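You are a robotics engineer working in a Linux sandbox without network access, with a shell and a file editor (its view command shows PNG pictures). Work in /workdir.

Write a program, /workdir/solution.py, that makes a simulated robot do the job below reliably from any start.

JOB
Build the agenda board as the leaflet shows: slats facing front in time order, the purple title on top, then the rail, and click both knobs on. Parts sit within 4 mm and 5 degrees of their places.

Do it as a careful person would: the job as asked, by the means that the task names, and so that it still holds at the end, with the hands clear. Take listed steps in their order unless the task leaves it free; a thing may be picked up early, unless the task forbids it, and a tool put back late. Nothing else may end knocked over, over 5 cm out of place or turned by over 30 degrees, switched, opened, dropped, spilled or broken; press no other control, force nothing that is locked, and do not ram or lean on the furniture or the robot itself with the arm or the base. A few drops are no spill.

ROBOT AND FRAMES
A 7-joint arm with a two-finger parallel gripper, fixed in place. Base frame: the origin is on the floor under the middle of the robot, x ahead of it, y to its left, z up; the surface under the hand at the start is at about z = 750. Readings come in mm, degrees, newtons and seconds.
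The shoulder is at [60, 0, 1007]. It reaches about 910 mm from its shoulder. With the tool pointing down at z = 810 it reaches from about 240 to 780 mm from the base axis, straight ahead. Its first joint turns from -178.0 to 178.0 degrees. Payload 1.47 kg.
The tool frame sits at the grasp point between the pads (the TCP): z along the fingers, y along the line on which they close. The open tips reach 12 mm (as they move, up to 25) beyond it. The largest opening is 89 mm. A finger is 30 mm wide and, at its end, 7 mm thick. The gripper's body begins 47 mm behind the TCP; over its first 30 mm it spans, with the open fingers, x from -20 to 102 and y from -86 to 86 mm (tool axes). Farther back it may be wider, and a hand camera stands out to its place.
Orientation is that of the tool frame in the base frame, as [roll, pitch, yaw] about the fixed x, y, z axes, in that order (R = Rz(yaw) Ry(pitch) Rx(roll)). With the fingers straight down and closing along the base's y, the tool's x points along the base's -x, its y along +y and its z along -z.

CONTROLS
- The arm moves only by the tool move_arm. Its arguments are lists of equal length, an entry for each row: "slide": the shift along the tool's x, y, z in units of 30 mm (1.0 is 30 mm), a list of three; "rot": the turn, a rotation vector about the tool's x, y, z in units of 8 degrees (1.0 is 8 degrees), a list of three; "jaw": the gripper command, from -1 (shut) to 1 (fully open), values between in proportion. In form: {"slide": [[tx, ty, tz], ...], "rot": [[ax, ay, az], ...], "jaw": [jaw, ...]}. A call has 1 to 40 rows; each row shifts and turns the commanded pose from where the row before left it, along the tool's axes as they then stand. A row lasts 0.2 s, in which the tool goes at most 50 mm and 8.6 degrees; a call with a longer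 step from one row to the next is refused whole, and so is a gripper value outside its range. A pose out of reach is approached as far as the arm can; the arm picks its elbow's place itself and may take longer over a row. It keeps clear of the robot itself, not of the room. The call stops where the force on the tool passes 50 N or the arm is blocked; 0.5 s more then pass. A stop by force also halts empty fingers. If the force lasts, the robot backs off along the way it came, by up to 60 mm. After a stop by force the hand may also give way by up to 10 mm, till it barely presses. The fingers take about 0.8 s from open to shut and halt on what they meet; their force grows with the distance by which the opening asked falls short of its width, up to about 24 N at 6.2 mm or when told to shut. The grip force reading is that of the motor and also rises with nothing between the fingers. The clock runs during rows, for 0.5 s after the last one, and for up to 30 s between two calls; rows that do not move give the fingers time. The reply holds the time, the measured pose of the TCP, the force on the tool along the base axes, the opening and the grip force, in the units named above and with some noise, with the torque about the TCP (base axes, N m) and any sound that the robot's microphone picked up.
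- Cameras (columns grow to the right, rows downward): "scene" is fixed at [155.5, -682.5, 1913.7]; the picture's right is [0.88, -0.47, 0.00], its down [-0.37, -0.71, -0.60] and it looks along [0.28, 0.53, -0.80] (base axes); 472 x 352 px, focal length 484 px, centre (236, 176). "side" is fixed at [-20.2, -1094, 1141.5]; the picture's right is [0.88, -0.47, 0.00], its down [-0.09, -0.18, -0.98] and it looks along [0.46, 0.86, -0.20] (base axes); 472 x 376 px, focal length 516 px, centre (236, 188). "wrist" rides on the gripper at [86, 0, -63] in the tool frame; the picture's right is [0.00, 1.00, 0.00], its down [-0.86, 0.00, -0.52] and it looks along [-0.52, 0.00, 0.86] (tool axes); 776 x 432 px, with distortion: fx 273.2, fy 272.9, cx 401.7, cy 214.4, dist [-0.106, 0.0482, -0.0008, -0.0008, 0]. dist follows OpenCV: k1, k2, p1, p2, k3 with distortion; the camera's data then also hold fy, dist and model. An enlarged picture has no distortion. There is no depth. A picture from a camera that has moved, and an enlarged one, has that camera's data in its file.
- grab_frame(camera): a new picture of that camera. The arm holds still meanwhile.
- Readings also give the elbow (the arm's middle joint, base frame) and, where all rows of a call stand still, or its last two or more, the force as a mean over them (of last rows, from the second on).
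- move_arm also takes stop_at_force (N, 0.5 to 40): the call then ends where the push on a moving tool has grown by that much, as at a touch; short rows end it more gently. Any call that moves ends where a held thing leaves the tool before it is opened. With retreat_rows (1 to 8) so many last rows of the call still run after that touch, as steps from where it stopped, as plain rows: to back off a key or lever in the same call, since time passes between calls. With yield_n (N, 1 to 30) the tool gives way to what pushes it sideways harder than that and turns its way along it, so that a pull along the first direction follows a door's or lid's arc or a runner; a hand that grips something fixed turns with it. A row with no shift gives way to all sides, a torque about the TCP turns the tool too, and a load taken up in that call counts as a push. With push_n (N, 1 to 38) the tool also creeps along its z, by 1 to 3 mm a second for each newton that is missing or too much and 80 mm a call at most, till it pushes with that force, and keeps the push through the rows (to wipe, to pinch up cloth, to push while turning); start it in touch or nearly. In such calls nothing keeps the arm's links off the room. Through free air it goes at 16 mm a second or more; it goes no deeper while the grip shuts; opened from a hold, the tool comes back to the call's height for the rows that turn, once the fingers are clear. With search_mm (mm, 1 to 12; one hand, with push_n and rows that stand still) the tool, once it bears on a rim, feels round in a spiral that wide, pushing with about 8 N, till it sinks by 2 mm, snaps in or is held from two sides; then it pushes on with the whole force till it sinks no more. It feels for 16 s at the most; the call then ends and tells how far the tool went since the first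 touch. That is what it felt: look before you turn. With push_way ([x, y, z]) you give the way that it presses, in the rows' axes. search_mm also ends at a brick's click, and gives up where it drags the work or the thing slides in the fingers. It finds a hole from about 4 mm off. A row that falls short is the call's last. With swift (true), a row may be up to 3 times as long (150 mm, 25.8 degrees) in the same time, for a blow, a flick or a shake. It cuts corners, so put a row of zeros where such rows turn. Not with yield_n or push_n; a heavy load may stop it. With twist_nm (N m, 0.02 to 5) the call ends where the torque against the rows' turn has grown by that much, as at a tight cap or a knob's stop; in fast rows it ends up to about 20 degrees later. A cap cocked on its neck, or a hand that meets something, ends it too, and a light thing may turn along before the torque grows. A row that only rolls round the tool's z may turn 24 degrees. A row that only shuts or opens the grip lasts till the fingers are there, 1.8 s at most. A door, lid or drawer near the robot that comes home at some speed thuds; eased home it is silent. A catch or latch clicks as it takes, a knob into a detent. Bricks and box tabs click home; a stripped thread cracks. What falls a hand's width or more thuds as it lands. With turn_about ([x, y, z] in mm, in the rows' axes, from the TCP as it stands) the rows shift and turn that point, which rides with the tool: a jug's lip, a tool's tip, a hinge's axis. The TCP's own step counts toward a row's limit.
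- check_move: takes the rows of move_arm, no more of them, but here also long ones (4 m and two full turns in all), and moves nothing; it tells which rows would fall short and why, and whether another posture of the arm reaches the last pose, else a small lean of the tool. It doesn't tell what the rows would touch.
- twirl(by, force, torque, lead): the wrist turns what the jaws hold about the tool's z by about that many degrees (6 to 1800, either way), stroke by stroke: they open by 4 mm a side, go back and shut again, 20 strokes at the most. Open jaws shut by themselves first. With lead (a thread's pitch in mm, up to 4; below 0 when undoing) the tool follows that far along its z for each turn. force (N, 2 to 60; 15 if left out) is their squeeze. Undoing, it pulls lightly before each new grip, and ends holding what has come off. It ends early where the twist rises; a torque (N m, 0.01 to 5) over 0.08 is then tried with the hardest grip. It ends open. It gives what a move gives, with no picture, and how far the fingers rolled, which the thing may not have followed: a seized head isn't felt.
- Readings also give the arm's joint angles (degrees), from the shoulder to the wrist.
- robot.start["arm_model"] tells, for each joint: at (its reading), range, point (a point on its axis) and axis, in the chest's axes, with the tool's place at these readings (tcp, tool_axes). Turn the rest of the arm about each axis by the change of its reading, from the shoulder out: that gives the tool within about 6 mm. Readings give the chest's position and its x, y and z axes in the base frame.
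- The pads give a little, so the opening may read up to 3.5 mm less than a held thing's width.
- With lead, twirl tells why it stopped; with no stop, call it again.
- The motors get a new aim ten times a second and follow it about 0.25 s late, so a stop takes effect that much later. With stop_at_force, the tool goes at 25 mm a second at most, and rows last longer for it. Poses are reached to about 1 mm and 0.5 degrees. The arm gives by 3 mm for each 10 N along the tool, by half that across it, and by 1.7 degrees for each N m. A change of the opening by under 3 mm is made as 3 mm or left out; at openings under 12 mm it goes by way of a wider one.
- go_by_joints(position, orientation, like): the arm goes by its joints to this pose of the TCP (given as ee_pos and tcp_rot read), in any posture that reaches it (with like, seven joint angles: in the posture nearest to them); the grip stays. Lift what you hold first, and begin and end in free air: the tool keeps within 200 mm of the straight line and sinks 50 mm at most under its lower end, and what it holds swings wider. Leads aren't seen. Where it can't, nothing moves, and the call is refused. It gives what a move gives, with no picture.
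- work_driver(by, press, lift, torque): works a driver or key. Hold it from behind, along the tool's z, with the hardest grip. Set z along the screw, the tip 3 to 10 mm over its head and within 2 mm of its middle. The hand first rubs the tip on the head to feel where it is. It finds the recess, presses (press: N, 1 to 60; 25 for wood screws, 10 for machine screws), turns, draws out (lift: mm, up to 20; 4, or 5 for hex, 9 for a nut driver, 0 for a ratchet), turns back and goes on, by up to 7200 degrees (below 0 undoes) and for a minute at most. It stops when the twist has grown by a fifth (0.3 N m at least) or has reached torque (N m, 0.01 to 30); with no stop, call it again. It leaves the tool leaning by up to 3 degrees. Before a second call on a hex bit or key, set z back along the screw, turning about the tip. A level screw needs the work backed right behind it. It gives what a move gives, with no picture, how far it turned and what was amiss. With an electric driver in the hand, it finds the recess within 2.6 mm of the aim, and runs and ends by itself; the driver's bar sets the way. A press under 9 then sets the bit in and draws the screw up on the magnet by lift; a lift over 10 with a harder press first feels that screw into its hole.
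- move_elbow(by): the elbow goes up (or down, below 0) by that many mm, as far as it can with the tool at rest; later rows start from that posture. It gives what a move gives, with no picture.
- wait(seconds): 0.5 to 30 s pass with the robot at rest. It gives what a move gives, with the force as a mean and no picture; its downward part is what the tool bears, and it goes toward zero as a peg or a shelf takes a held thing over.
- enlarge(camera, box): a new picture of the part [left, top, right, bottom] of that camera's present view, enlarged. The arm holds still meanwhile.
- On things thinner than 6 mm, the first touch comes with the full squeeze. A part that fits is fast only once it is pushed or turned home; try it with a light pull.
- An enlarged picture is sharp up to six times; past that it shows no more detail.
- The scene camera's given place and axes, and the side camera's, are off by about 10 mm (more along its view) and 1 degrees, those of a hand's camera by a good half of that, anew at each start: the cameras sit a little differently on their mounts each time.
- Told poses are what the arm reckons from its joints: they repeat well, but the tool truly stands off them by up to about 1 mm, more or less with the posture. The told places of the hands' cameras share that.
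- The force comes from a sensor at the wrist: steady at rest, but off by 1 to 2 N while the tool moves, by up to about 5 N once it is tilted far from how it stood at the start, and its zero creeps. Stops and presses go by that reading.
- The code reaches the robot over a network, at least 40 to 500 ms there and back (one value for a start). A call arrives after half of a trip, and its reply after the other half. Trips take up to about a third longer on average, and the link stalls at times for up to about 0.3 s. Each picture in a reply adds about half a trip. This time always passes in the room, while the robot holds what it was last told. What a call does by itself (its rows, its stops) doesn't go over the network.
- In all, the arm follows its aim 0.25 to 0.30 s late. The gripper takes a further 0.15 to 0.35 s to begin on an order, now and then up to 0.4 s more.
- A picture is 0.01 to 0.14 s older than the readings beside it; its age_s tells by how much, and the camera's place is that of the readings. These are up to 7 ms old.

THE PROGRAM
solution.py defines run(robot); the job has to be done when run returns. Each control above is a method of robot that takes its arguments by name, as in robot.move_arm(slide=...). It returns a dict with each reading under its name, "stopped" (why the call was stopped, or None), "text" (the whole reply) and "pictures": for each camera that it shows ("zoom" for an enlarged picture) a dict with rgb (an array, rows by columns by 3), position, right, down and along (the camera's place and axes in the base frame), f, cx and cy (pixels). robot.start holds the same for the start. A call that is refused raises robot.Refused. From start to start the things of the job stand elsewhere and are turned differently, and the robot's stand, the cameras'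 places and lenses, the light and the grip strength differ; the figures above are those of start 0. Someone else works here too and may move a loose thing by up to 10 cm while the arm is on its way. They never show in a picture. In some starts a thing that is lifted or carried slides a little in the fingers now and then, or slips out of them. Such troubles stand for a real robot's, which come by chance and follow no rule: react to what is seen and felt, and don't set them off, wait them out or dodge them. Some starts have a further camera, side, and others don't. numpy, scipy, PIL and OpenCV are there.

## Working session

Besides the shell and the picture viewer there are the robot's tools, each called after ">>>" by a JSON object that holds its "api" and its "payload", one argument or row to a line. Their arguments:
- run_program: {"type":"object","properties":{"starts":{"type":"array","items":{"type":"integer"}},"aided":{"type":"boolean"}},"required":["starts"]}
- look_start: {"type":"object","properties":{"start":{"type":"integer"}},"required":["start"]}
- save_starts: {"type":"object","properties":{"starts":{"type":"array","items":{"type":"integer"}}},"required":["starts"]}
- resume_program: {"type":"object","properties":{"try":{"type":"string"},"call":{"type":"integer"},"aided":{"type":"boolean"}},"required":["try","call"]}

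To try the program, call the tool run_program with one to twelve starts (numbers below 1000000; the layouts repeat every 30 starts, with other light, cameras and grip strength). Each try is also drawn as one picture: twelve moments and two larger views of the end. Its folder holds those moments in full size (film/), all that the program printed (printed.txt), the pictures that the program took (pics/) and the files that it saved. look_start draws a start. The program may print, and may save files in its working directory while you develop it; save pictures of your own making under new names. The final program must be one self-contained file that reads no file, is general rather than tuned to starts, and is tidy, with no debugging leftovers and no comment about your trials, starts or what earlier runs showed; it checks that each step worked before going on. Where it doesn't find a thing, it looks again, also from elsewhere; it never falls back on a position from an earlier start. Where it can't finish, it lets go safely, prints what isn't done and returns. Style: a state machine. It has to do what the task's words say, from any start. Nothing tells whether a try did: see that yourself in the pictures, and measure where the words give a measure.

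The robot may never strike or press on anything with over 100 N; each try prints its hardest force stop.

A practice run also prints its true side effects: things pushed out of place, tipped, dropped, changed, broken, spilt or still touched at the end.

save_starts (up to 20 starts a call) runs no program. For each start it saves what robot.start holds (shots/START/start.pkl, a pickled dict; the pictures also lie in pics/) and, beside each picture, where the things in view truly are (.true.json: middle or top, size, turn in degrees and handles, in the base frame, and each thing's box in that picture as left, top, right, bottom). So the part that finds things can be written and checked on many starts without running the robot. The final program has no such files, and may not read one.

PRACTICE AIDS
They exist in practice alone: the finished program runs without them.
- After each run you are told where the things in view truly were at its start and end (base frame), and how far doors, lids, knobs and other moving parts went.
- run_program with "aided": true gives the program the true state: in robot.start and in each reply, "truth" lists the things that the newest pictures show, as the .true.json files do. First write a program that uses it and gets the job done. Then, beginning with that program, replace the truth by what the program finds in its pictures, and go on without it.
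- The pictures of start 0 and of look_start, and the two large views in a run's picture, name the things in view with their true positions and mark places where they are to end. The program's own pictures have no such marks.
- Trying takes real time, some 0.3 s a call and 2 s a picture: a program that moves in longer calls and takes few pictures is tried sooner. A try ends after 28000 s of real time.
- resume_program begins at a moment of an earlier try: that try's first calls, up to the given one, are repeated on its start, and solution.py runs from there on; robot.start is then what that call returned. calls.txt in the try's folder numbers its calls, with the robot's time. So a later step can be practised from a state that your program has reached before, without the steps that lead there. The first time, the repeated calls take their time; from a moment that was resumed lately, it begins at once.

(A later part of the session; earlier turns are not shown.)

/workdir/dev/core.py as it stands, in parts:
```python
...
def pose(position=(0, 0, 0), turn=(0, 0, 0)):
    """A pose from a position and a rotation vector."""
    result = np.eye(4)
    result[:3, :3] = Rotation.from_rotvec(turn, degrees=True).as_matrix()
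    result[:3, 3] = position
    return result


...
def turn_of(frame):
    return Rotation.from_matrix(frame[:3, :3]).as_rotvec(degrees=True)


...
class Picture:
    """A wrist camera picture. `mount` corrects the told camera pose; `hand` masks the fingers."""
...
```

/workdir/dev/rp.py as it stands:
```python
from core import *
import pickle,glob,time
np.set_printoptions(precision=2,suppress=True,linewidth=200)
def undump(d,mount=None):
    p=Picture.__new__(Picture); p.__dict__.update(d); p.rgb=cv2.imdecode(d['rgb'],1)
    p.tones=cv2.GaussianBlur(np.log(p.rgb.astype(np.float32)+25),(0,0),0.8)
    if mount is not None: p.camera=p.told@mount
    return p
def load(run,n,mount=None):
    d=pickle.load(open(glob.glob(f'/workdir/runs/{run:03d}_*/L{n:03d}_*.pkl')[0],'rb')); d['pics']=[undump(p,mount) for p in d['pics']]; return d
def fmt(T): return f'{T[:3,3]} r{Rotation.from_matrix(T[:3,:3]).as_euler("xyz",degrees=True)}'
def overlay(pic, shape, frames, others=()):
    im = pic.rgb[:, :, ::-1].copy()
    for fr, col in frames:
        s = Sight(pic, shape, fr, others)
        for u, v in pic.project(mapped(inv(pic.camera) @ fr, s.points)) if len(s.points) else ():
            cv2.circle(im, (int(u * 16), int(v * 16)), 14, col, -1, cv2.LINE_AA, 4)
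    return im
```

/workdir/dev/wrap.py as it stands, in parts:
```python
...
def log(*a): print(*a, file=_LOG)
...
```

View /workdir/tmp/a.png

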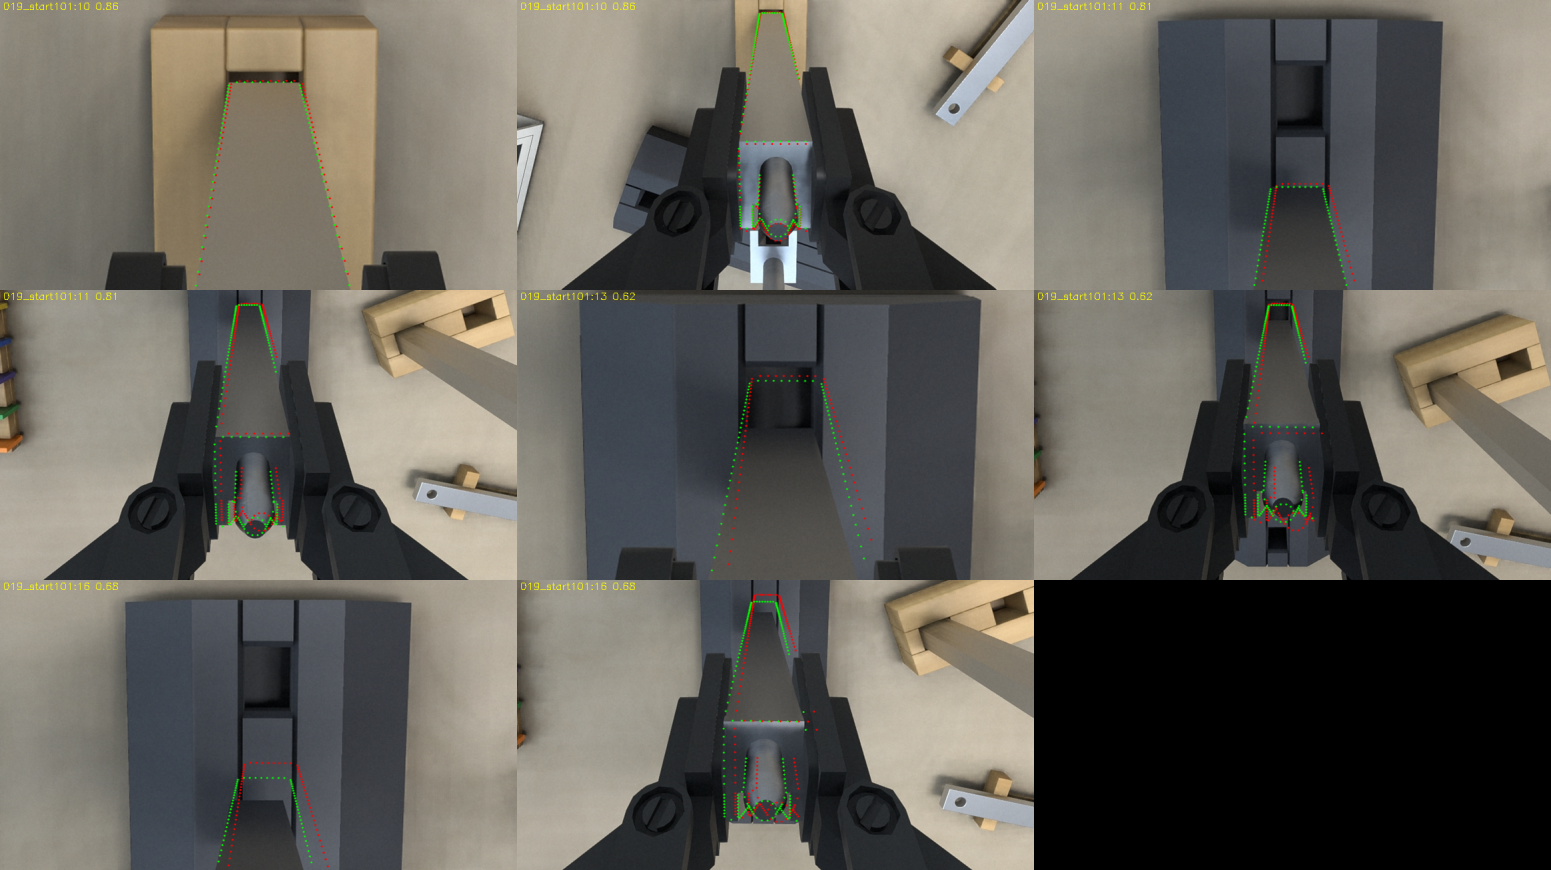

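```bash
cd /workdir/dev && cat > raw.py <<'EOF'
# raw.py run:n[:k] ... : gamma-lifted pictures without and with overlay
from rp import *
import core,sys
ims=[]
for a in sys.argv[1:]:
    r,n,*k=a.split(':'); d=pickle.load(open(glob.glob(f'/workdir/runs/{r}/L{int(n):03d}_*.pkl')[0],'rb')); sh=getattr(core,d['shape'])
    p=undump(d['pics'][int(k[0]) if k else 0]); p.rgb=np.uint8(np.clip((p.rgb/np.percentile(p.rgb,98))**0.7,0,1)*255)
    ims.append(np.hstack([cv2.resize(i,(776,436)) for i in (p.rgb[:,:,::-1],overlay(p,sh,[(d['guess'],(0,0,255)),(d['at'],(0,255,0))],d['others']))]))
cv2.imwrite('../tmp/a.png',np.vstack(ims))
EOF
python3 raw.py 019_start101:11 019_start101:11:1; grep -E "L0[0-9]+_POST|TROUBLE|^== (INS|PICK|SET)" ../runs/019_start101/log.txt | cut -c1-140 | sed -n 12,70p
```

```text
  L014_POST sup 0.56 d [-5.97 -2.07 11.66] r [ 0.19  2.48 -0.04] at [687.98  23.89 783.3 ] r[  0.01   2.46 179.06] 2.4s
  L015_POST sup 0.57 d [-0.2   0.8   0.58] r [-0.01 -1.05 -0.09] at [682.22  24.63 794.51] r[ -0.02  -0.65 179.55] 1.0s
== INSERT post call 50 real 206
  L016_POST sup 0.68 d [-0.08 -2.45 -0.61] r [-0.06 -1.55 -0.03] at [641.04  24.82 811.91] r[  0.03  -1.54 178.93] 0.7s
  L017_POST sup 0.50 d [-9.29 -1.99 21.47] r [-0.13  6.97  0.05] at [660.3   24.18 791.33] r[  0.02   6.98 178.74] 1.3s
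  L018_POST sup 0.59 d [0.68 0.94 0.98] r [-0.61 -2.1   0.05] at [640.5   26.31 810.4 ] r[ -0.35  -0.87 179.46] 1.0s
!! TROUBLE INSERT the post stopped short of its place
  L020_POST sup 0.53 d [ 1.28 -1.78  0.33] r [-0.24  0.5  -0.  ] at [689.25  23.38 795.28] r[  0.19   0.54 179.01] 0.6s
  L021_POST sup 0.71 d [ 2.38 -2.03 -1.32] r [ 0.21 -5.42 -0.05] at [670.9   25.18 797.45] r[ -0.2   -5.38 179.19] 1.4s
  L022_POST sup 0.38 d [ 0.43 -0.2  -0.44] r [-0.26 -0.89  0.06] at [689.45  29.12 796.13] r[ -1.01   1.98 179.62] 0.5s
== INSERT post call 72 real 250
  L023_POST sup 0.64 d [-0.28 -1.45 -0.09] r [-0.43 -1.13  0.06] at [641.74  23.7  810.45] r[  0.38  -1.07 179.  ] 0.6s
  L024_POST sup 0.60 d [ 0.27 -1.57  0.17] r [-0.23  1.43 -0.01] at [650.66  24.38 810.56] r[  0.16   1.48 179.05] 1.7s
  L025_POST sup 0.36 d [-0.14 -0.24 -0.54] r [-0.28 -0.14 -0.04] at [666.19  29.86 811.35] r[ -1.01   8.2  179.66] 0.7s
!! TROUBLE INSERT the post stopped short of its place
== SET_DOWN post call 91 real 283
  L027_POST sup 0.54 d [ 1.8  -1.73  0.24] r [ 0.03 -4.37 -0.01] at [367.31 200.57 803.82] r[  0.36  -4.47 179.93] 0.7s
  L028_POST sup 0.96 d [ 0.82 -2.21  0.99] r [ 1.74 -6.91  0.24] at [358.11 206.59 803.52] r[  -1.34   -7.03 -179.88] 1.7s
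  L029_POST sup 0.20 d [-0.13 -0.36 -0.53] r [-0.08 -0.71 -0.03] at [402.   208.59 804.52] r[  -1.46    8.61 -179.48] 0.9s
  L030_POST sup 0.80 d [ 0.05 -0.07 -0.11] r [ 0.02  0.01 -0.03] at [ 620.78 -117.43  755.65] r[  0.12   0.1  -69.67] 0.9s
  L031_POST sup 0.53 d [ 0.09 -0.04 -0.14] r [ 0.04 -0.01 -0.09] at [ 620.88 -117.46  755.62] r[ -0.14  -0.09 110.28] 1.1s
  L032_POST sup 0.91 d [ 2.33 -1.29 -0.25] r [-0.17 -0.03  0.47] at [377.61 201.61 749.75] r[  -0.17   -0.03 -179.53] 0.9s
  L033_POST sup 0.65 d [ 2.39 -1.24 -0.15] r [-0.16 -0.01  0.65] at [377.59 201.54 749.85] r[0.16 0.01 0.65] 0.9s
== PICK post call 105 real 316
  L034_POST sup 0.90 d [-0.72  0.29 -0.45] r [0.02 0.13 0.01] at [378.58 201.3  749.3 ] r[  -0.15    0.1  -179.53] 0.5s
  L035_POST sup 0.85 d [ 0.1  -0.66 -1.06] r [ 0.14 -0.29 -0.26] at [377.64 201.61 789.46] r[  -0.05   -0.18 -179.48] 0.7s
== INSERT post call 115 real 335
  L036_POST sup 0.84 d [-0.39 -1.68 -0.02] r [ 0.26 -0.13 -0.05] at [645.76  26.11 811.53] r[  0.01  -0.06 179.14] 0.7s
!! TROUBLE INSERT the post stopped short of its place
  L038_POST sup 0.60 d [ 0.07 -1.71  0.  ] r [-0.3  -1.7   0.11] at [681.07  21.23 794.93] r[  0.58  -1.59 178.97] 0.5s
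  L039_POST sup 0.56 d [-6.81 -1.6  14.64] r [ 0.35  2.24 -0.09] at [687.26  23.08 780.37] r[ -0.06   2.36 179.19] 1.6s
  L040_POST sup 0.56 d [0.76 0.68 1.05] r [ 0.1   0.48 -0.06] at [688.82  24.19 791.69] r[ -0.18   1.24 179.02] 0.6s
== INSERT post call 136 real 369
  L041_POST sup 0.61 d [ 0.37 -1.66 -0.06] r [-0.06  0.06 -0.03] at [646.08  24.66 810.58] r[  0.18  -0.19 178.85] 0.5s
  L042_POST sup 0.54 d [-5.15 -0.95 18.69] r [-0.11  6.03 -0.01] at [660.61  23.67 792.83] r[  0.22   5.79 178.78] 1.4s
  L043_POST sup 0.59 d [ 0.34  0.96 -0.38] r [-0.54 -2.81  0.04] at [641.69  26.31 808.13] r[ -0.23  -0.68 178.9 ] 0.5s
!! TROUBLE INSERT the post stopped short of its place
== SET_DOWN post call 155 real 400
  L045_POST sup 0.23 d [ 0.09  0.3  -0.46] r [-0.    0.28  0.1 ] at [380.95 200.53 803.31] r[   0.1     0.46 -149.96] 0.8s
  L046_POST sup 0.91 d [ 2.96 -1.4   3.  ] r [  1.05 -10.28   0.25] at [351.48 189.33 802.32] r[  -0.94  -10.1  -149.82] 2.3s
  L047_POST sup 0.24 d [-1.43 -0.89 -0.88] r [ 0.1  -2.98  0.02] at [370.89 203.57 800.78] r[  -1.16   -0.43 -149.75] 0.6s
  L048_POST sup 0.79 d [ 0.05  0.02 -0.02] r [ 0.   -0.01  0.01] at [ 620.83 -117.48  755.63] r[  0.12   0.1  -69.66] 0.9s
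  L049_POST sup 0.50 d [ 0.08  0.05 -0.01] r [ 0.03 -0.   -0.09] at [ 620.92 -117.47  755.65] r[ -0.15  -0.1  110.24] 1.6s
  L050_POST sup 0.92 d [ 0.9  -1.24 -0.18] r [-0.12  0.06  0.09] at [378.58 200.88 749.82] r[  -0.12    0.06 -149.91] 0.9s
  L051_POST sup 0.59 d [ 1.31 -1.23 -0.28] r [-0.1   0.14  0.06] at [378.39 200.71 749.72] r[ 0.1  -0.14 30.06] 0.9s
== PICK post call 168 real 431
  L052_POST sup 0.88 d [-0.08  0.14 -0.57] r [ 0.   -0.22  0.04] at [378.36 200.59 749.26] r[  -0.12   -0.16 -149.87] 0.9s
  L053_POST sup 0.87 d [ 0.31 -0.98 -0.86] r [-0.11 -0.1   0.02] at [378.06 200.16 788.42] r[   0.21   -0.26 -150.04] 0.8s
== INSERT post call 178 real 449
  L054_POST sup 0.75 d [-0.34 -1.81 -0.11] r [ 0.39 -0.   -0.06] at [646.14  25.98 811.08] r[ -0.15   0.07 179.13] 0.7s
  L055_POST sup 0.66 d [ 1.88 -1.54  0.3 ] r [-0.25  4.87  0.05] at [664.19  23.38 811.42] r[  0.47   4.94 179.02] 1.7s
  L056_POST sup 0.80 d [ 0.12  1.02 -0.31] r [-0.26 -0.3   0.01] at [645.98  26.01 810.31] r[ -0.17   0.01 179.26] 0.5s
!! TROUBLE INSERT the post stopped short of its place
  L058_POST sup 0.59 d [ 0.8  -1.52 -0.27] r [-0.34  0.95 -0.06] at [690.15  21.89 795.18] r[  0.43   1.01 179.15] 0.6s
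  L059_POST sup 0.65 d [ 3.03 -1.41 -0.01] r [-0.39  0.23  0.1 ] at [690.06  21.65 794.9 ] r[  0.47   0.3  178.99] 2.2s
  L060_POST sup 0.54 d [-0.26  0.79  0.09] r [ 0.08 -0.24  0.02] at [685.5  25.5 794.4] r[ -0.52   0.09 179.26] 0.5s
== INSERT post call 200 real 492
  L061_POST sup 0.56 d [ 1.52 -1.48  0.87] r [ 0.15 -0.45  0.  ] at [646.9   26.02 810.33] r[  0.04  -0.57 179.1 ] 0.6s
  L062_POST sup 0.56 d [-3.98 -1.62 10.38] r [-0.29  6.14  0.07] at [662.64  24.62 802.09] r[  0.45   6.02 178.97] 2.3s
```

View /workdir/tmp/a.png

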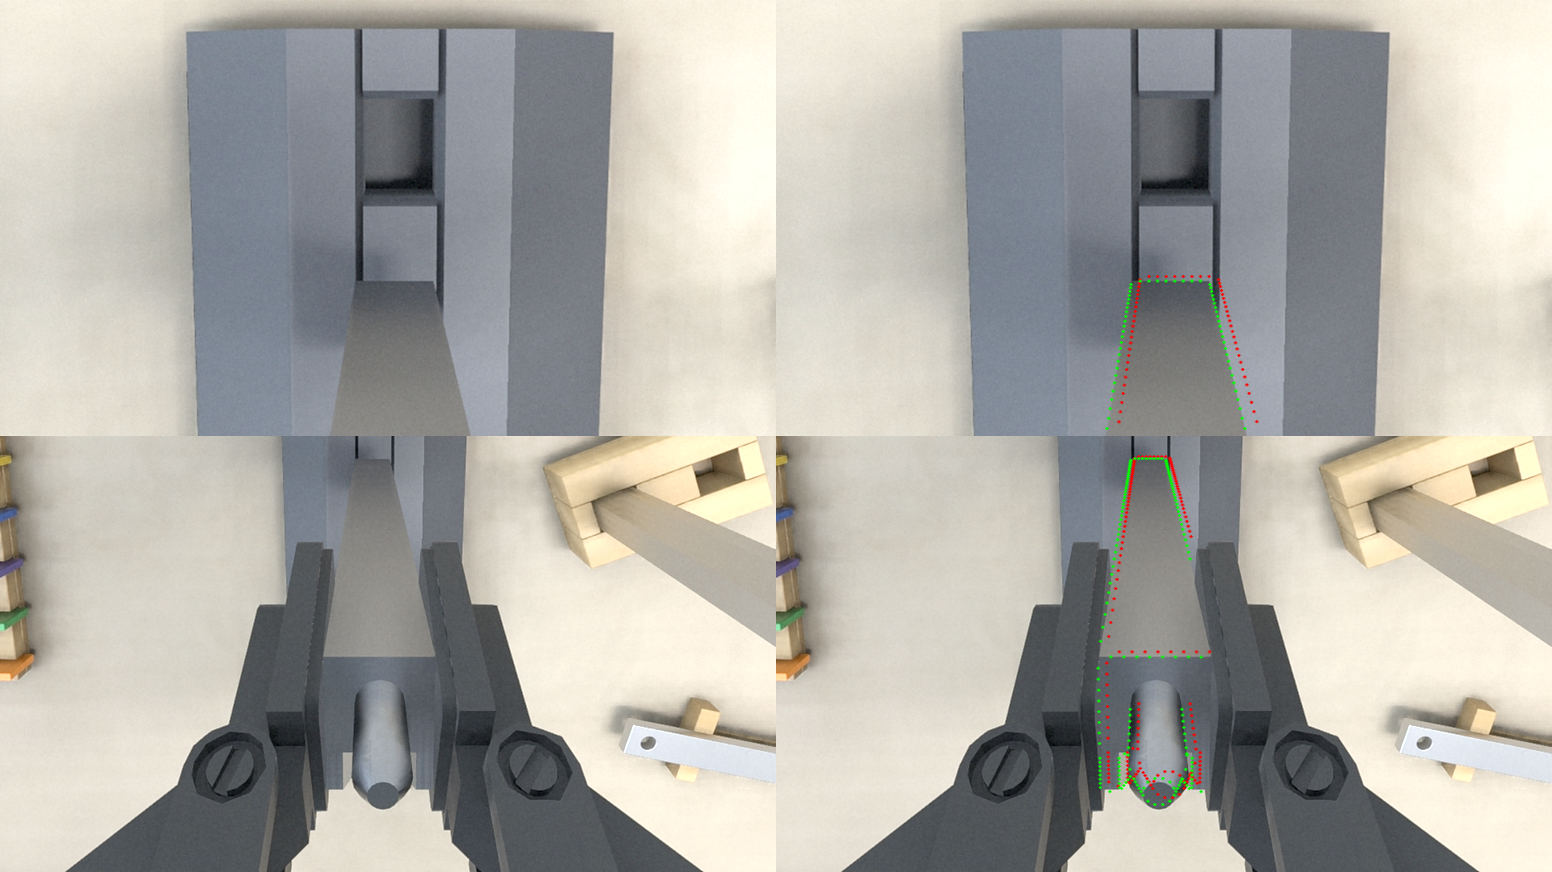

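```bash
cd /workdir/dev && cat > t22.py <<'EOF'
from rp import *
import re,sys,json,os
for run in sys.argv[1:]:
  for d in sorted(glob.glob(f'/workdir/runs/{run}')):
    txt=open(d+'/log.txt').read().split('\n'); out=[]
    last=None
    for l in txt:
        m=re.match(r'\s+#\d+ \S+ move\d+ \S* (\[.*?\]) (\[.*?\])',l)
        if m: last=pose(eval(m[1])); last[:3,:3]=Rotation.from_euler('xyz',eval(m[2]),degrees=True).as_matrix()
        m=re.match(r'\s+(L\d+_\w+) sup',l)
        if m and last is not None:
            p=pickle.load(open(f'{d}/{m[1]}.pkl','rb'))['pics'][0]; L=inv(last)@p['told']; out.append(np.r_[L[:3,3],turn_of(L)]); last=None
    out=np.array(out); print(d.split('/')[-1],np.median(out,0),out.std(0))
EOF
python3 t22.py '019*'; ls ../runs/019_start101/pics | head -5; cat ../runs/019_start101/pics/000_wrist.json; head -c 1500 ../runs/019_start101/calls.txt
```

```text
019_start100 [ 86.48   0.08 -63.11 -24.4  -24.4   87.58] [41.46 54.49 15.97  5.87  5.84  5.19]
019_start101 [ 86.17  -0.44 -63.42 -24.28 -24.48  87.54] [0.34 0.41 0.36 0.08 0.08 0.11]
019_start102 [ 85.98   0.38 -63.4  -24.35 -24.46  87.54] [0.42 0.39 0.29 0.07 0.08 0.05]
019_start103 [ 85.99   0.25 -63.36 -24.41 -24.38  87.59] [0.42 0.43 0.43 0.07 0.05 0.08]
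019_start62 [ 85.82   0.27 -63.47 -24.36 -24.47  87.52] [0.38 0.43 0.42 0.07 0.06 0.05]
019_start64 [ 86.56   0.48 -63.26 -24.37 -24.39  87.6 ] [0.47 0.38 0.35 0.05 0.05 0.04]
019_start65 [ 86.31  -0.25 -63.24 -24.41 -24.43  87.52] [0.42 0.31 0.31 0.06 0.05 0.05]
019_start68 [ 86.43   0.27 -63.19 -24.4  -24.38  87.6 ] [0.39 0.4  0.36 0.08 0.07 0.05]
000_scene.json
000_scene.png
000_side.json
000_side.png
000_wrist.json
{"position": [319.4, 6.4, 1098.7], "right": [-0.0018, 1.0, 0.002], "down": [0.8559, 0.0005, 0.5171], "along": [0.5171, 0.0027, -0.8559], "f": 273.2, "cx": 401.7, "cy": 214.4, "fy": 272.9, "dist": [-0.106, 0.0482, -0.0008, -0.0008, 0], "model": "radial", "age_s": 0.045}1 2.1 s move_arm
2 5.9 s go_by_joints
3 6.1 s grab_frame
4 9.6 s move_arm
5 9.8 s grab_frame
6 13.8 s move_arm
7 14.0 s enlarge
8 20.2 s move_arm
9 20.5 s enlarge
10 23.8 s move_arm
11 24.0 s enlarge
12 30.7 s move_arm
13 31.0 s enlarge
14 56.5 s move_arm
15 56.8 s enlarge
16 60.6 s move_arm
17 60.8 s enlarge
18 64.8 s move_arm
19 67.5 s move_arm
20 67.8 s enlarge
21 71.9 s move_arm
22 73.6 s move_arm
23 76.0 s move_arm
24 76.3 s enlarge
25 76.6 s enlarge
26 79.0 s move_arm
27 81.7 s move_arm
28 83.1 s move_arm
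29 83.3 s enlarge
30 83.7 s enlarge
31 87.5 s move_arm
32 88.7 s move_arm
33 90.2 s move_arm
34 91.6 s move_arm
35 92.8 s move_arm
36 94.2 s move_arm
37 95.7 s move_arm
38 96.9 s move_arm
39 98.3 s move_arm
40 99.8 s move_arm
41 100.9 s move_arm
42 102.3 s move_arm
43 103.8 s move_arm
44 105.1 s move_arm
45 106.5 s move_arm
46 107.9 s move_arm
47 108.9 s move_arm
48 109.1 s enlarge
49 109.5 s enlarge
50 114.4 s move_arm
51 114.6 s enlarge
52 115.0 s enlarge
53 120.6 s move_arm
54 121.8 s move_arm
55 123.1 s move_arm
56 124.5 s move_arm
57 125.7 s move_arm
58 127.2 s move_arm
59 128.7 s move_arm
60 130.1 s move_arm
61 131.6 s move_arm
62 133.1 s move_arm
63 134.5 s move_arm
64 136.1 s move_arm
65 137.6 s move_arm
66 139.0 s move_arm
67 140.5 s move_arm
68 141.9 s move_arm
69 143.1 s move_arm
70 143.3 s enlarge
71 143.7 s enlarge
72 147.8 s move_arm
73 148.1 s enlarge
74 148.5 s enlarge
75 154.6 s move_arm
76 155.8 s move_arm
77 157.3 s move_arm
78 158.8 s move_arm
79 16
```

>>> {"api": "save_starts", "payload": {
  "starts": [101,102,100]
}}

```text
shots/101: start.pkl, pics/000_scene.true.json, pics/000_wrist.true.json, pics/000_side.true.json
shots/102: start.pkl, pics/000_scene.true.json, pics/000_wrist.true.json, pics/000_side.true.json
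shots/100: start.pkl, pics/000_scene.true.json, pics/000_wrist.true.json, pics/000_side.true.json
```

```bash
cd /workdir/dev && cat > t23.py <<'EOF'
from rp import *
import os
out=[]
for n in [*range(30),100,101,102]:
    f=f'/workdir/shots/{n}/start.pkl'
    if not os.path.exists(f): continue
    s=pickle.load(open(f,'rb')); T=pose(s['ee_pos']); T[:3,:3]=Rotation.from_euler('xyz',s['tcp_rot'],degrees=True).as_matrix()
    L=inv(T)@Picture(s['pictures']['wrist'],np.eye(4)).told; out.append(np.r_[L[:3,3],turn_of(L)])
    print(n,s['ee_pos'],s['tcp_rot'],out[-1], s['arm_model']['tcp'] if 'tcp' in s['arm_model'] else '')
print(np.std(out,0))
EOF
python3 t23.py | cut -c1-160
```

```text
0 [382.9, 259.8, 1086.4] [180.0, 0.0, 180.0] [ 86.6   -0.2  -63.3  -24.42 -24.45  87.54] [383.0, 259.8, 79.6]
1 [278.6, 269.2, 1012.1] [180.0, 0.0, -180.0] [ 88.8    0.5  -61.5  -24.19 -24.43  87.5 ] [278.7, 269.1, 4.9]
2 [527.8, 21.3, 1025.3] [-179.9, 0.0, -179.9] [ 86.4   -0.46 -63.3  -24.38 -24.25  87.58] [527.8, 20.9, 18.3]
3 [447.3, -117.4, 1075.8] [-179.9, -0.1, -179.8] [ 85.91  -0.41 -63.05 -24.44 -24.42  87.54] [447.3, -117.6, 68.7]
4 [315.4, 408.4, 1004.6] [-180.0, 0.0, -179.9] [ 86.2   -0.05 -63.1  -24.42 -24.43  87.7 ] [315.4, 408.5, -2.5]
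5 [402.0, -198.1, 1108.4] [180.0, 0.1, -180.0] [ 86.09   0.3  -63.25 -24.57 -24.42  87.55] [402.0, -198.2, 101.3]
6 [385.7, 81.4, 1082.1] [-180.0, 0.0, -179.9] [ 85.8   -0.25 -63.4  -24.32 -24.4   87.56] [385.8, 81.3, 75.0]
7 [421.8, -74.2, 1100.1] [-179.9, 0.0, -180.0] [ 86.3   -0.21 -63.2  -24.39 -24.4   87.66] [421.9, -74.1, 93.0]
8 [438.4, -147.1, 1038.0] [-180.0, 0.0, -180.0] [ 85.7   -0.2  -63.1  -24.41 -24.36  87.52] [438.4, -147.5, 30.9]
9 [434.9, 309.8, 1059.6] [180.0, 0.0, 180.0] [ 86.6    0.4  -63.3  -24.36 -24.47  87.5 ] [434.9, 309.9, 52.7]
10 [429.3, -172.9, 1041.6] [180.0, 0.0, 179.9] [ 86.2    0.75 -63.4  -24.26 -24.32  87.57] [429.3, -172.8, 34.7]
11 [422.2, -189.5, 1064.9] [180.0, 0.0, -179.9] [ 86.7    0.15 -63.3  -24.51 -24.38  87.64] [422.1, -189.5, 57.8]
12 [509.8, -76.9, 1022.1] [-180.0, 0.0, 180.0] [ 85.8   -0.1  -63.3  -24.34 -24.36  87.62] [509.7, -77.1, 15.1]
13 [451.6, -102.4, 1028.6] [-179.9, 0.2, -180.0] [ 85.48   0.09 -63.4  -24.3  -24.45  87.52] [451.8, -102.5, 21.8]
14 [428.2, 318.8, 1059.6] [-180.0, 0.0, -180.0] [ 85.5   -0.1  -63.3  -24.48 -24.29  87.6 ] [428.4, 318.7, 52.6]
15 [395.9, -209.0, 1071.9] [179.9, 0.0, 179.9] [ 86.1   -0.14 -63.3  -24.32 -24.34  87.53] [395.9, -208.9, 64.8]
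16 [452.7, 283.1, 1038.6] [180.0, 0.0, -180.0] [ 86.2    0.6  -63.6  -24.36 -24.37  87.56] [452.7, 283.0, 31.8]
17 [365.4, 161.3, 1055.6] [-180.0, 0.0, -179.9] [ 86.6   -0.35 -63.1  -24.33 -24.39  87.55] [365.4, 161.1, 48.4]
18 [366.0, 3.1, 1092.6] [179.9, -0.3, -179.7] [ 86.23   0.26 -63.15 -24.46 -24.51  87.6 ] [366.1, 2.8, 85.7]
19 [422.0, -272.2, 1055.1] [-180.0, 0.0, -179.8] [ 85.9   -0.2  -63.2  -24.37 -24.4   87.54] [421.9, -272.5, 48.1]
20 [287.8, 310.4, 1023.4] [180.0, 0.0, -179.8] [ 86.9    0.3  -63.3  -24.34 -24.43  87.64] [287.8, 310.3, 16.3]
21 [390.4, 32.5, 1056.9] [180.0, 0.0, 180.0] [ 86.    -0.4  -63.3  -24.51 -24.57  87.63] [390.6, 32.2, 50.0]
22 [368.5, 338.7, 999.9] [-179.9, 0.0, 180.0] [ 86.2   -0.51 -63.5  -24.44 -24.51  87.61] [368.7, 338.6, -7.0]
23 [403.9, -85.5, 1045.2] [180.0, 0.0, 180.0] [ 85.8    0.1  -63.2  -24.49 -24.55  87.67] [403.7, -85.7, 38.2]
24 [366.2, 138.1, 1086.1] [-180.0, 0.0, -179.9] [ 85.9   -0.25 -63.6  -24.47 -24.42  87.59] [366.3, 138.2, 79.2]
25 [384.5, 298.8, 1081.7] [-180.0, 0.0, -180.0] [ 86.2    0.3  -63.3  -24.24 -24.41  87.66] [384.7, 298.5, 74.8]
26 [422.1, -160.2, 1062.4] [-180.0, 0.0, -179.9] [ 85.7    0.35 -63.2  -24.45 -24.32  87.6 ] [422.1, -160.5, 55.4]
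27 [419.7, -20.4, 1050.2] [180.0, 0.0, -180.0] [ 86.5    0.4  -63.4  -24.41 -24.41  87.65] [419.7, -20.4, 43.3]
28 [501.9, 36.3, 1003.8] [-180.0, 0.0, -179.9] [ 85.8   -0.35 -63.2  -24.41 -24.44  87.63] [501.9, 36.2, -3.3]
29 [396.3, 239.4, 1067.7] [-179.9, 0.2, -179.7] [ 85.68   0.14 -63.2  -24.45 -24.48  87.64] [396.3, 239.5, 60.6]
100 [426.8, -179.3, 1004.1] [180.0, 0.0, -179.9] [ 85.6    0.15 -63.3  -24.41 -24.46  87.59] [426.8, -179.4, -2.9]
101 [406.0, 5.6, 1035.5] [-180.0, 0.0, -179.9] [ 86.6    0.95 -63.2  -24.49 -24.31  87.61] [405.9, 5.7, 28.3]
102 [465.1, 48.9, 1016.9] [-180.0, 0.0, 180.0] [ 86.5   -0.4  -63.2  -24.46 -24.34  87.52] [465.1, 48.8, 9.9]
[0.59 0.37 0.33 0.08 0.07 0.05]
```

```bash
cd /workdir/dev && cat > t22.py <<'EOF'
from rp import *
import re,sys,json,os
for run in sys.argv[1:]:
  for d in sorted(glob.glob(f'/workdir/runs/{run}')):
    txt=open(d+'/log.txt').read().split('\n'); A=[];b=[];rot=[]
    last=None
    for l in txt:
        m=re.match(r'\s+#\d+ \S+ move\d+ \S* (\[.*?\]) (\[.*?\])',l)
        if m: last=pose(eval(m[1])); last[:3,:3]=Rotation.from_euler('xyz',eval(m[2]),degrees=True).as_matrix()
        m=re.match(r'\s+(L\d+_\w+) sup',l)
        if m and last is not None:
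            p=pickle.load(open(f'{d}/{m[1]}.pkl','rb'))['pics'][0]
            if norm(p['told'][:3,3]-last[:3,3])<112: A.append(np.c_[last[:3,:3],np.eye(3)]); b.append(p['told'][:3,3]-last[:3,3])
            last=None
    A=np.vstack(A); b=np.concatenate(b); w=np.r_[0,0,0.3,0,0,0]
    x=np.linalg.lstsq(np.vstack([A,np.diag(w)]),np.r_[b,w*-63.3],rcond=None)[0]; r=(b-A@x).reshape(-1,3)
    x2=np.linalg.lstsq(A[:,:3],b,rcond=None)[0]; r2=(b-A[:,:3]@x2).reshape(-1,3)
    print(d.split('/')[-1],len(r),x,r.std(0),'| lens only',x2,r2.std(0))
EOF
python3 t22.py '019*' '017*'; grep -n "pictures" ../src/*.py | head -5; cat > /tmp/k.py <<'EOF'
import pickle
s=pickle.load(open('/workdir/shots/101/start.pkl','rb')); print(s.keys()); print(s['text'])
EOF
python3 /tmp/k.py | cut -c1-600
```

```text
019_start100 75 [ 86.37  -0.   -63.56   0.38  -0.16  -0.41] [0.19 0.22 0.32] | lens only [ 86.42   0.06 -63.09] [0.21 0.28 0.32]
019_start101 38 [ 86.22   0.04 -63.08  -0.24   0.5    0.31] [0.27 0.34 0.38] | lens only [ 86.16  -0.38 -63.43] [0.37 0.34 0.37]
019_start102 77 [ 86.22  -0.02 -63.33  -0.14  -0.6    0.01] [0.19 0.24 0.27] | lens only [ 86.06   0.32 -63.39] [0.33 0.28 0.26]
019_start103 68 [ 86.15   0.04 -63.02  -0.41  -0.34   0.19] [0.28 0.31 0.4 ] | lens only [ 86.04   0.18 -63.3 ] [0.31 0.35 0.41]
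019_start62 68 [ 86.14  -0.07 -63.11  -0.14  -0.63   0.32] [0.27 0.32 0.4 ] | lens only [ 85.89   0.28 -63.51] [0.38 0.37 0.4 ]
019_start64 70 [ 86.34   0.04 -63.49   0.52  -0.35  -0.18] [0.23 0.28 0.38] | lens only [ 86.51   0.4  -63.25] [0.31 0.36 0.38]
019_start65 83 [ 86.31   0.04 -63.38  -0.07   0.47  -0.19] [0.25 0.3  0.3 ] | lens only [ 86.31  -0.26 -63.19] [0.34 0.31 0.3 ]
019_start68 80 [ 86.36  -0.03 -63.41   0.16  -0.51  -0.2 ] [0.23 0.32 0.29] | lens only [ 86.38   0.25 -63.2 ] [0.29 0.36 0.29]
017_start60 67 [ 86.21  -0.   -63.25  -0.26  -0.31   0.02] [0.25 0.34 0.36] | lens only [ 85.98   0.11 -63.34] [0.31 0.35 0.36]
017_start61 72 [ 86.35   0.02 -63.64   0.17   0.53  -0.36] [0.25 0.34 0.36] | lens only [ 86.46  -0.22 -63.23] [0.35 0.36 0.37]
017_start62 81 [ 86.18   0.01 -63.14  -0.17  -0.6    0.22] [0.27 0.29 0.36] | lens only [ 85.99   0.36 -63.43] [0.38 0.34 0.35]
017_start63 70 [ 86.15   0.05 -62.98  -0.16   0.52   0.28] [0.18 0.21 0.32] | lens only [ 86.38  -0.26 -63.19] [0.28 0.26 0.32]
017_start64 86 [ 86.27  -0.03 -63.4    0.5   -0.39  -0.05] [0.21 0.32 0.41] | lens only [ 86.5    0.32 -63.27] [0.28 0.4  0.41]
017_start65 93 [ 86.16   0.01 -63.47   0.08   0.49  -0.19] [0.26 0.36 0.44] | lens only [ 86.19  -0.28 -63.26] [0.36 0.36 0.44]
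017_start66 70 [ 86.15  -0.02 -63.19   0.35  -0.39   0.01] [0.26 0.36 0.43] | lens only [ 86.31   0.19 -63.14] [0.31 0.39 0.43]
017_start68 61 [ 86.01   0.04 -63.07   0.18  -0.54   0.29] [0.22 0.34 0.27] | lens only [ 86.2    0.5  -63.29] [0.33 0.36 0.27]
017_start77 67 [ 86.16  -0.02 -63.22  -0.55  -0.06   0.15] [0.24 0.23 0.36] | lens only [ 85.95  -0.15 -63.46] [0.27 0.31 0.37]
017_start78 80 [ 86.17   0.07 -63.14  -0.37   0.06   0.1 ] [0.24 0.34 0.39] | lens only [ 86.01   0.02 -63.33] [0.25 0.37 0.39]
017_start80 77 [ 83.23   0.04 -58.78   0.38   0.47  -1.43] [0.25 0.32 0.32] | lens only [ 82.85  -0.26 -57.38] [0.28 0.4  0.32]
017_start84 67 [ 86.2    0.03 -63.21   0.39   0.27   0.02] [0.24 0.25 0.34] | lens only [ 86.47   0.05 -63.09] [0.26 0.33 0.33]
../src/b_vision.py:136:    """From 0 to 1: how well the pictures confirm both the long edges and the ends."""
../src/b_vision.py:148:    the sights' shapes in their cameras, fit the pictures. `sigma` is their prior spread."""
../src/b_vision.py:202:def locate(pictures, shape, guess, span, sigma, others=(), pivot=None, tones=None):
../src/b_vision.py:203:    """The shape's pose near `guess`, and the share of its edges that the pictures confirm.
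../src/b_vision.py:213:        sights = [Sight(picture, shape, frame, others) for picture in pictures]
dict_keys(['stopped', 'text', 'time', 'ee_pos', 'tcp_rot', 'contact_force', 'moment', 'width', 'grip_force', 'joint angles', 'elbow', 'chest position', 'chest axes', 'pictures', 'arm_model'])
time: 0.0
ee_pos: [406.0, 5.6, 1035.5]
tcp_rot: [-180.0, 0.0, -179.9]
contact_force: [0.0, 0.0, 0.0]
moment: [0.0, 0.0, 0.0]
width: 88.8
grip_force: 0.0
joint angles: [75.3, -51.5, -50.6, 127.6, -37.2, 90.8, -142.5]
elbow: [46.1, -212.1, 1216.0]
chest position: [-0.1, -0.0, 1007.0]
chest axes: [[1.0, 0.0004, 0.0], [-0.0004, 1.0, 0.0], [0.0, 0.0, 1.0]]
```

```bash
cd /workdir/dev && f=../runs/019_start100/log.txt; grep -n "TROUBLE\|^==" $f | awk -F: '{printf "%s:%s; ", $1, $2}' | sed 's/ call [0-9]* real [0-9]*//g; s/== //g' | cut -c1-4000; echo; n=$(grep -n "TROUBLE CARRY" $f | tail -1 | cut -d: -f1); sed -n "$((n-22)),$((n+60))p" $f | sed -E 's/ j\[[^]]*\] e\[[^]]*\]//; s/  +/ /g' | cut -c1-150
```

```text
1:SURVEY post; 8:STUDY post; 45:FIND post; 56:PLAN post; 58:PICK post; 67:GAUGE post; 71:CARRY post; 75:INSERT post; 83:RELEASE post; 89:CHECK post; 95:FIND post; 96:PLAN post; 98:PICK post; 107:GAUGE post; 111:CARRY post; 115:INSERT post; 123:RELEASE post; 129:CHECK post; 136:FIND blue; 143:PLAN blue; 145:PICK blue; 156:GAUGE blue; 159:CARRY blue; 163:INSERT blue; 173:RELEASE blue; 176:CHECK blue; 184:FIND teal; 194:PLAN teal; 196:PICK teal; 206:GAUGE teal; 207:!! TROUBLE GAUGE the teal slipped out; 208:RECOVER teal; 211:SURVEY teal; 232:FIND teal; 256:PLAN teal; 259:PICK teal; 269:GAUGE teal; 272:SET_DOWN teal; 277:GAUGE teal; 285:FIND teal; 310:PLAN teal; 313:PICK teal; 323:GAUGE teal; 326:CARRY teal; 330:INSERT teal; 341:RELEASE teal; 344:CHECK teal; 351:FIND green; 358:PLAN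 green; 360:PICK green; 370:GAUGE green; 373:CARRY green; 377:INSERT green; 389:RELEASE green; 392:CHECK green; 399:FIND yellow; 406:PLAN yellow; 408:PICK yellow; 418:GAUGE yellow; 424:SET_DOWN yellow; 430:FIND yellow; 438:PLAN yellow; 440:PICK yellow; 450:GAUGE yellow; 453:CARRY yellow; 457:INSERT yellow; 467:RELEASE yellow; 470:CHECK yellow; 477:FIND orange; 485:PLAN orange; 487:PICK orange; 498:GAUGE orange; 501:CARRY orange; 505:INSERT orange; 514:RELEASE orange; 517:CHECK orange; 525:FIND red; 535:PLAN red; 537:PICK red; 547:GAUGE red; 550:CARRY red; 554:INSERT red; 564:RELEASE red; 567:CHECK red; 574:FIND purple; 581:PLAN purple; 583:PICK purple; 593:GAUGE purple; 596:CARRY purple; 600:INSERT purple; 609:RELEASE purple; 612:CHECK purple; 619:FIND rail; 629:PLAN rail; 631:PICK rail; 640:GAUGE rail; 644:CARRY rail; 647:!! TROUBLE CARRY the arm was stopped on its way; 648:RECOVER rail; 651:SURVEY rail; 669:FIND rail; 691:PLAN rail; 694:PICK rail; 705:GAUGE rail; 709:CARRY rail; 713:INSERT rail; 722:RELEASE rail; 728:CHECK rail; 734:FIND knob; 739:PLAN knob; 742:PICK knob; 751:GAUGE knob; 756:CARRY knob; 759:!! TROUBLE CARRY the arm was stopped on its way; 760:RECOVER knob; 763:SURVEY knob; 773:FIND knob; 838:PLAN knob; 841:PICK knob; 850:GAUGE knob; 855:CARRY knob; 859:INSERT knob; 871:RELEASE knob; 874:CHECK knob; 882:FIND knob; 915:PLAN knob; 917:!! TROUBLE PLAN the knob or its place is out of reach; 918:RECOVER knob; 919:FIND knob; 952:PLAN knob; 954:!! TROUBLE PLAN the knob or its place is out of reach; 955:RECOVER knob; 956:FIND knob; 989:PLAN knob; 991:!! TROUBLE PLAN the knob or its place is out of reach; 992:RECOVER knob; 993:FIND knob; 1026:PLAN knob; 1028:!! TROUBLE PLAN the knob or its place is out of reach; 1029:RECOVER knob; 1030:FIND knob; 1063:PLAN knob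; 1065:!! TROUBLE PLAN the knob or its place is out of reach; 1066:RECOVER knob; 1067:FIND knob; 1100:PLAN knob; 1102:!! TROUBLE PLAN the knob or its place is out of reach; 1103:RECOVER knob; 1104:FIND knob; 1137:PLAN knob; 1139:!! TROUBLE PLAN the knob or its place is out of reach; 1140:RECOVER knob; 1141:FIND knob; 1174:PLAN knob; 1176:!! TROUBLE PLAN the knob or its place is out of reach; 1177:RECOVER knob; 1178:FIND knob; 1211:PLAN knob; 1213:!! TROUBLE PLAN the knob or its place is out of reach; 1214:RECOVER knob; 1215:FIND knob; 1248:PLAN knob; 1250:!! TROUBLE PLAN the knob or its place is out of reach; 1251:RECOVER knob; 1252:FIND knob; 1285:PLAN knob; 1287:!! TROUBLE PLAN the knob or its place is out of reach; 1288:RECOVER knob; 1289:FINISH knob; 

 #355 enlarge [331, 110, 461, 182] (436, 776, 3) f1599.0
 L105_KNOB sup 0.81 d [-0.12 2.34 -0.08] r [ 0. -0.01 0. ] at [ 642.89 -304.66 749.92] r[ 0. -0.01 -0. ] 0.3s
== PLAN knob call 355 real 783
 #356 grab_frame (432, 776, 3) f273.2
 grasp [ 0. 0. 31.12] r[180. -20. 0.] lean 0.0 direct True
== PICK knob call 356 real 790
 #357 699.4 move1 [533.6, -249.7, 1037.3] [-180.0, -30.0, -27.9] F[-1.0, -0.7, -1.1] w41.6 
 route [array([ 643., -305., 826.])] 0.0s
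 #358 702.3 move7 [641.4, -305.4, 826.5] [179.7, -20.0, -30.2] F[-0.8, -0.4, -0.3] w41.6 
 #359 enlarge [325, 217, 454, 292] (436, 776, 3) f1559.4
 L106_KNOB sup 0.83 d [ 0.01 0.71 -0.25] r [-0.08 0. 0. ] at [ 642.29 -304.3 749.67] r[ 0.01 -0.09 -30. ] 0.5s
 #360 705.5 move10 4 [640.8, -305.7, 781.2] [179.7, -20.0, -30.2] F[-1.2, -0.1, -0.3] w41.6 
 #361 707.4 move1 [640.9, -305.6, 781.3] [179.7, -20.0, -30.2] F[-1.0, -0.1, 0.1] w24.8 
 #362 710.0 move10 12 [640.9, -304.8, 826.0] [179.7, -20.0, -30.2] F[-0.6, -0.5, -0.4] w24.8 
== GAUGE knob call 362 real 802
 #363 enlarge [325, 243, 454, 337] (436, 776, 3) f1222.0
 L107_KNOB sup 0.68 d [ 0.4 -0.26 0. ] r [ 0.01 -0. -0.02] at [ 641.77 -305.19 794.38] r[ -0.27 -0.09 -30.29] 0.3s
 L108_KNOB sup 0.84 d [ 0. -0.35 -0. ] r [ 0.02 -0. -0.01] at [ 641.48 -304.89 794.39] r[ -0.26 -0.09 -30.29] 0.2s
 L109_KNOB sup 0.70 d [-0.06 -0.17 0. ] r [-0.02 -0. -0.02] at [ 641.94 -305.26 795.05] r[ -0.3 -0.06 -30.22] 0.2s
== CARRY knob call 363 real 804
 route [array([ 650., 105., 1014.]), array([ 650., 175., 1014.])] 0.0s
 #364 713.9 move12 [649.6, 46.8, 987.3] [179.9, -19.9, -2.3] F[-1.1, -0.8, -0.4] w0.0 thud stopped in row 11: the held thing left the tool; the comman
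!! TROUBLE CARRY the arm was stopped on its way
== RECOVER knob call 364 real 807
 #365 715.6 move1 [649.4, 47.1, 987.4] [179.9, -19.9, -2.2] F[-0.8, -1.0, -0.3] w41.6 
 #366 716.6 move2 [649.6, 46.9, 1019.5] [179.9, -19.9, -2.2] F[-1.3, -0.7, -0.7] w41.6 
== SURVEY knob call 366 real 809
 #367 718.1 move1 [649.7, 46.7, 1020.1] [179.9, -19.9, -2.2] F[-1.2, -0.8, -0.5] w88.4 
 route [array([ 431., -190., 1163.])] 0.0s
 #368 721.4 move9 [430.3, -187.8, 1163.9] [179.8, -29.0, -27.4] F[-1.1, -0.4, -0.5] w88.8 
 #369 grab_frame (432, 776, 3) f273.2
 route [array([ 432., 264., 1164.])] 0.0s
 #370 725.5 move12 [434.7, 263.7, 1163.4] [-179.9, -27.8, 34.8] F[-0.7, -1.9, -0.9] w88.8 
 #371 grab_frame (432, 776, 3) f273.2
 spot black (721,-220,0) (694,122,0) (664,-367,0) (700,212,0) (637,116,0) 0.5s
 spot black (721,-220,0) (664,-367,0) (694,122,0) (661,-460,0) (700,212,0) 0.0s
== FIND knob call 371 real 816
 route [array([ 587., 113., 1052.])] 0.0s
 #372 729.4 move7 [587.7, 112.4, 1050.7] [179.8, -14.7, 11.8] F[-0.6, -1.0, 0.0] w88.8 
 #373 enlarge [388, 98, 518, 193] (436, 776, 3) f1200.7
 route [array([ 584., -29., 1049.])] 0.0s
 #374 731.4 move4 [583.2, -29.6, 1048.1] [179.8, -17.7, -3.6] F[-0.8, -0.9, -0.3] w88.8 
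 #375 enlarge [270, 98, 399, 195] (436, 776, 3) f1175.1
 L110_KNOB sup 0.00 d [0. 0. 0.] r [ 0. 0. -0.] at [648.93 47.04 750. ] r[ 0. 0. -2.38] 0.8s
 L111_KNOB sup 0.00 d [0. 0. 0.] r [ 0. 0. -0.] at [648.93 47.04 750. ] r[ 0. 0. -2.38] 0.3s
 L112_KNOB sup 0.00 d [0. 0. 0.] r [-0. 0. -0.] at [635.94 47.58 762.5 ] r[ 2.38 90. 0. ] 0.8s
 L113_KNOB sup 0.00 d [0. 0. 0.] r [-0. 0. -0.] at [635.94 47.58 762.5 ] r[ 2.38 90. 0. ] 0.4s
 L114_KNOB sup 0.00 d [0. 0. 0.] r [-0. 0. -0.] at [637.41 41.01 762.5 ] r[-27.62 90. 0. ] 1.0s
 L115_KNOB sup 0.00 d [0. 0. 0.] r [-0. 0. -0.] at [637.41 41.01 762.5 ] r[-27.62 90. 0. ] 0.4s
 L116_KNOB sup 0.00 d [-0. 0. 0.] r [-0. 0. -0.] at [641.96 36.06 762.5 ] r[-57.62 90. 0. ] 0.9s
 L117_KNOB sup 0.00 d [-0. 0. 0.] r [-0. 0. -0.] at [641.96 36.06 762.5 ] r[-57.62 90. 0. ] 0.5s
 L118_KNOB sup 0.00 d [0. 0. 0.] r [-0. 0. 0.] at [648.38 34.05 762.5 ] r[-87.62 90. 0. ] 1.0s
 L119_KNOB sup 0.00 d [0. 0. 0.] r [-0. 0. 0.] at [648.38 34.05 762.5 ] r[-87.62 90. 0. ] 0.3s
 L120_KNOB sup 0.00 d [ 0. -0. 0.] r [-0. 0. 0.] at [654.95 35.52 762.5 ] r[-117.62 90. 0. ] 0.9s
 L121_KNOB sup 0.00 d [ 0. -0. 0.] r [-0. 0. 0.] at [654.95 35.52 762.5 ] r[-117.62 90. 0. ] 0.4s
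 L122_KNOB sup 0.04 d [ 0.49 0.46 -0. ] r [-0. 0. 0.86] at [659.35 40.11 762.5 ] r[-148.47 90. 0. ] 0.8s
 L123_KNOB sup 0.04 d [ 0.01 0.01 -0. ] r [-0. 0. 0.61] at [659.4 40.23 762.5 ] r[-149.08 90. 0. ] 0.3s
 L124_KNOB sup 0.00 d [0. 0. 0.] r [-0. 0. -0.] at [661.91 46.5 762.5 ] r[-177.62 90. 0. ] 0.9s
 L125_KNOB sup 0.00 d [0. 0. 0.] r [-0. 0. -0.] at [661.91 46.5 762.5 ] r[-177.62 90. 0. ] 0.4s
 L126_KNOB sup 0.00 d [-0. 0. 0.] r [0. 0. 0.] at [660.44 53.06 762.5 ] r[152.38 90. 0. ] 0.9s
 L127_KNOB sup 0.00 d [-0. 0. 0.] r [0. 0. 0.] at [660.44 53.06 762.5 ] r[152.38 90. 0. ] 0.5s
 L128_KNOB sup 0.04 d [ 0.58 -0.52 -0. ] r [-0. -0. 0.29] at [655.09 57.84 762.5 ] r[122.09 90. 0. ] 1.0s
 L129_KNOB sup 0.04 d [ 0. -0. -0.] r [-0. -0. 0.17] at [655.05 57.86 762.5 ] r[121.93 90. 0. ] 0.5s
 L130_KNOB sup 0.00 d [-0. 0. 0.] r [-0. 0. 0.] at [649.47 60.02 762.5 ] r[92.38 90. 0. ] 1.0s
 L131_KNOB sup 0.04 d [ 0.02 -1.64 0. ] r [-0. 0. 0.82] at [647.64 60.08 762.5 ] r[91.57 90. 0. ] 0.5s
 L132_KNOB sup 0.00 d [0. 0. 0.] r [-0. 0. -0.] at [642.9 58.56 762.5 ] r[62.38 90. 0. ] 1.2s
 L133_KNOB sup 0.00 d [0. 0. 0.] r [-0. 0. -0.] at [642.9 58.56 762.5 ] r[62.38 90. 0. ] 0.9s
 L134_KNOB sup 0.00 d [0. 0. 0.] r [-0. 0. 0.] at [637.95 54. 762.5 ] r[32.38 90. 0. ] 1.3s
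 L135_KNOB sup 0.00 d [0. 0. 0.] r [-0. 0. 0.] at [637.95 54. 762.5 ] r[32.38 90. 0. ] 0.4s
 route [array([ 664., -128., 1046.])] 0.0s
 #376 751.6 move4 [663.5, -129.0, 1045.6] [179.8, -20.4, -12.1] F[-1.0, -0.8, -0.2] w88.8 
 #377 enlarge [389, 98, 518, 193] (436, 776, 3) f1200.7
 route [array([ 658., -271., 1054.])] 0.0s
 #378 753.4 move4 [656.6, -271.3, 1054.3] [179.6, -12.8, -24.6] F[-0.2, -1.0, 0.3] w88.8 
 #379 enlarge [275, 102, 405, 190] (436, 776, 3) f1295.0
 L136_KNOB sup 0.70 d [ 4.74 -0.18 1.05] r [0. 0. 0.] at [ 725.74 -220.18 751.05] r[0. 0. 0.] 0.5s
 L137_KNOB sup 0.69 d [-0.01 -0.02 0.24] r [0. 0. 0.] at [ 725.73 -220.21 751.29] r[0. 0. 0.] 0.4s
 L138_KNOB sup 0.41 d [ 2.76 -0.71 2.36] r [0. 0. 1.76] at [ 710.77 -221.11 764.86] r[-1.76 90. 0. ] 1.1s
 L139_KNOB sup 0.47 d [ 0.96 0.03 -1.1 ] r [0. 0. 3.71] at [ 711.79 -221.89 763.76] r[-5.47 90. 0. ] 0.5s
 L140_KNOB sup 0.47 d [ 2.05 -2.99 2.06] r [0. 0. 2.9] at [ 713.36 -228.62 764.56] r[-32.9 90. 0. ] 0.9s
 L141_KNOB sup 0.47 d [0.01 0.02 0.41] r [-0. -0. 1.35] at [ 713.53 -228.86 764.97] r[-34.25 90. 0. ] 0.4s
 L142_KNOB sup 0.44 d [ 1.31 -3.52 -2.53] r [ 0. 0. -1.49] at [ 717.92 -231.71 759.97] r[-58.51 90. 0. ] 0.9s
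 L143_KNOB sup 0.48 d [ 0.1 0.04 -0.72] r [-0. -0. 1.13] at [ 718.15 -231.74 759.25] r[-59.64 90. 0. ] 0.5s
```

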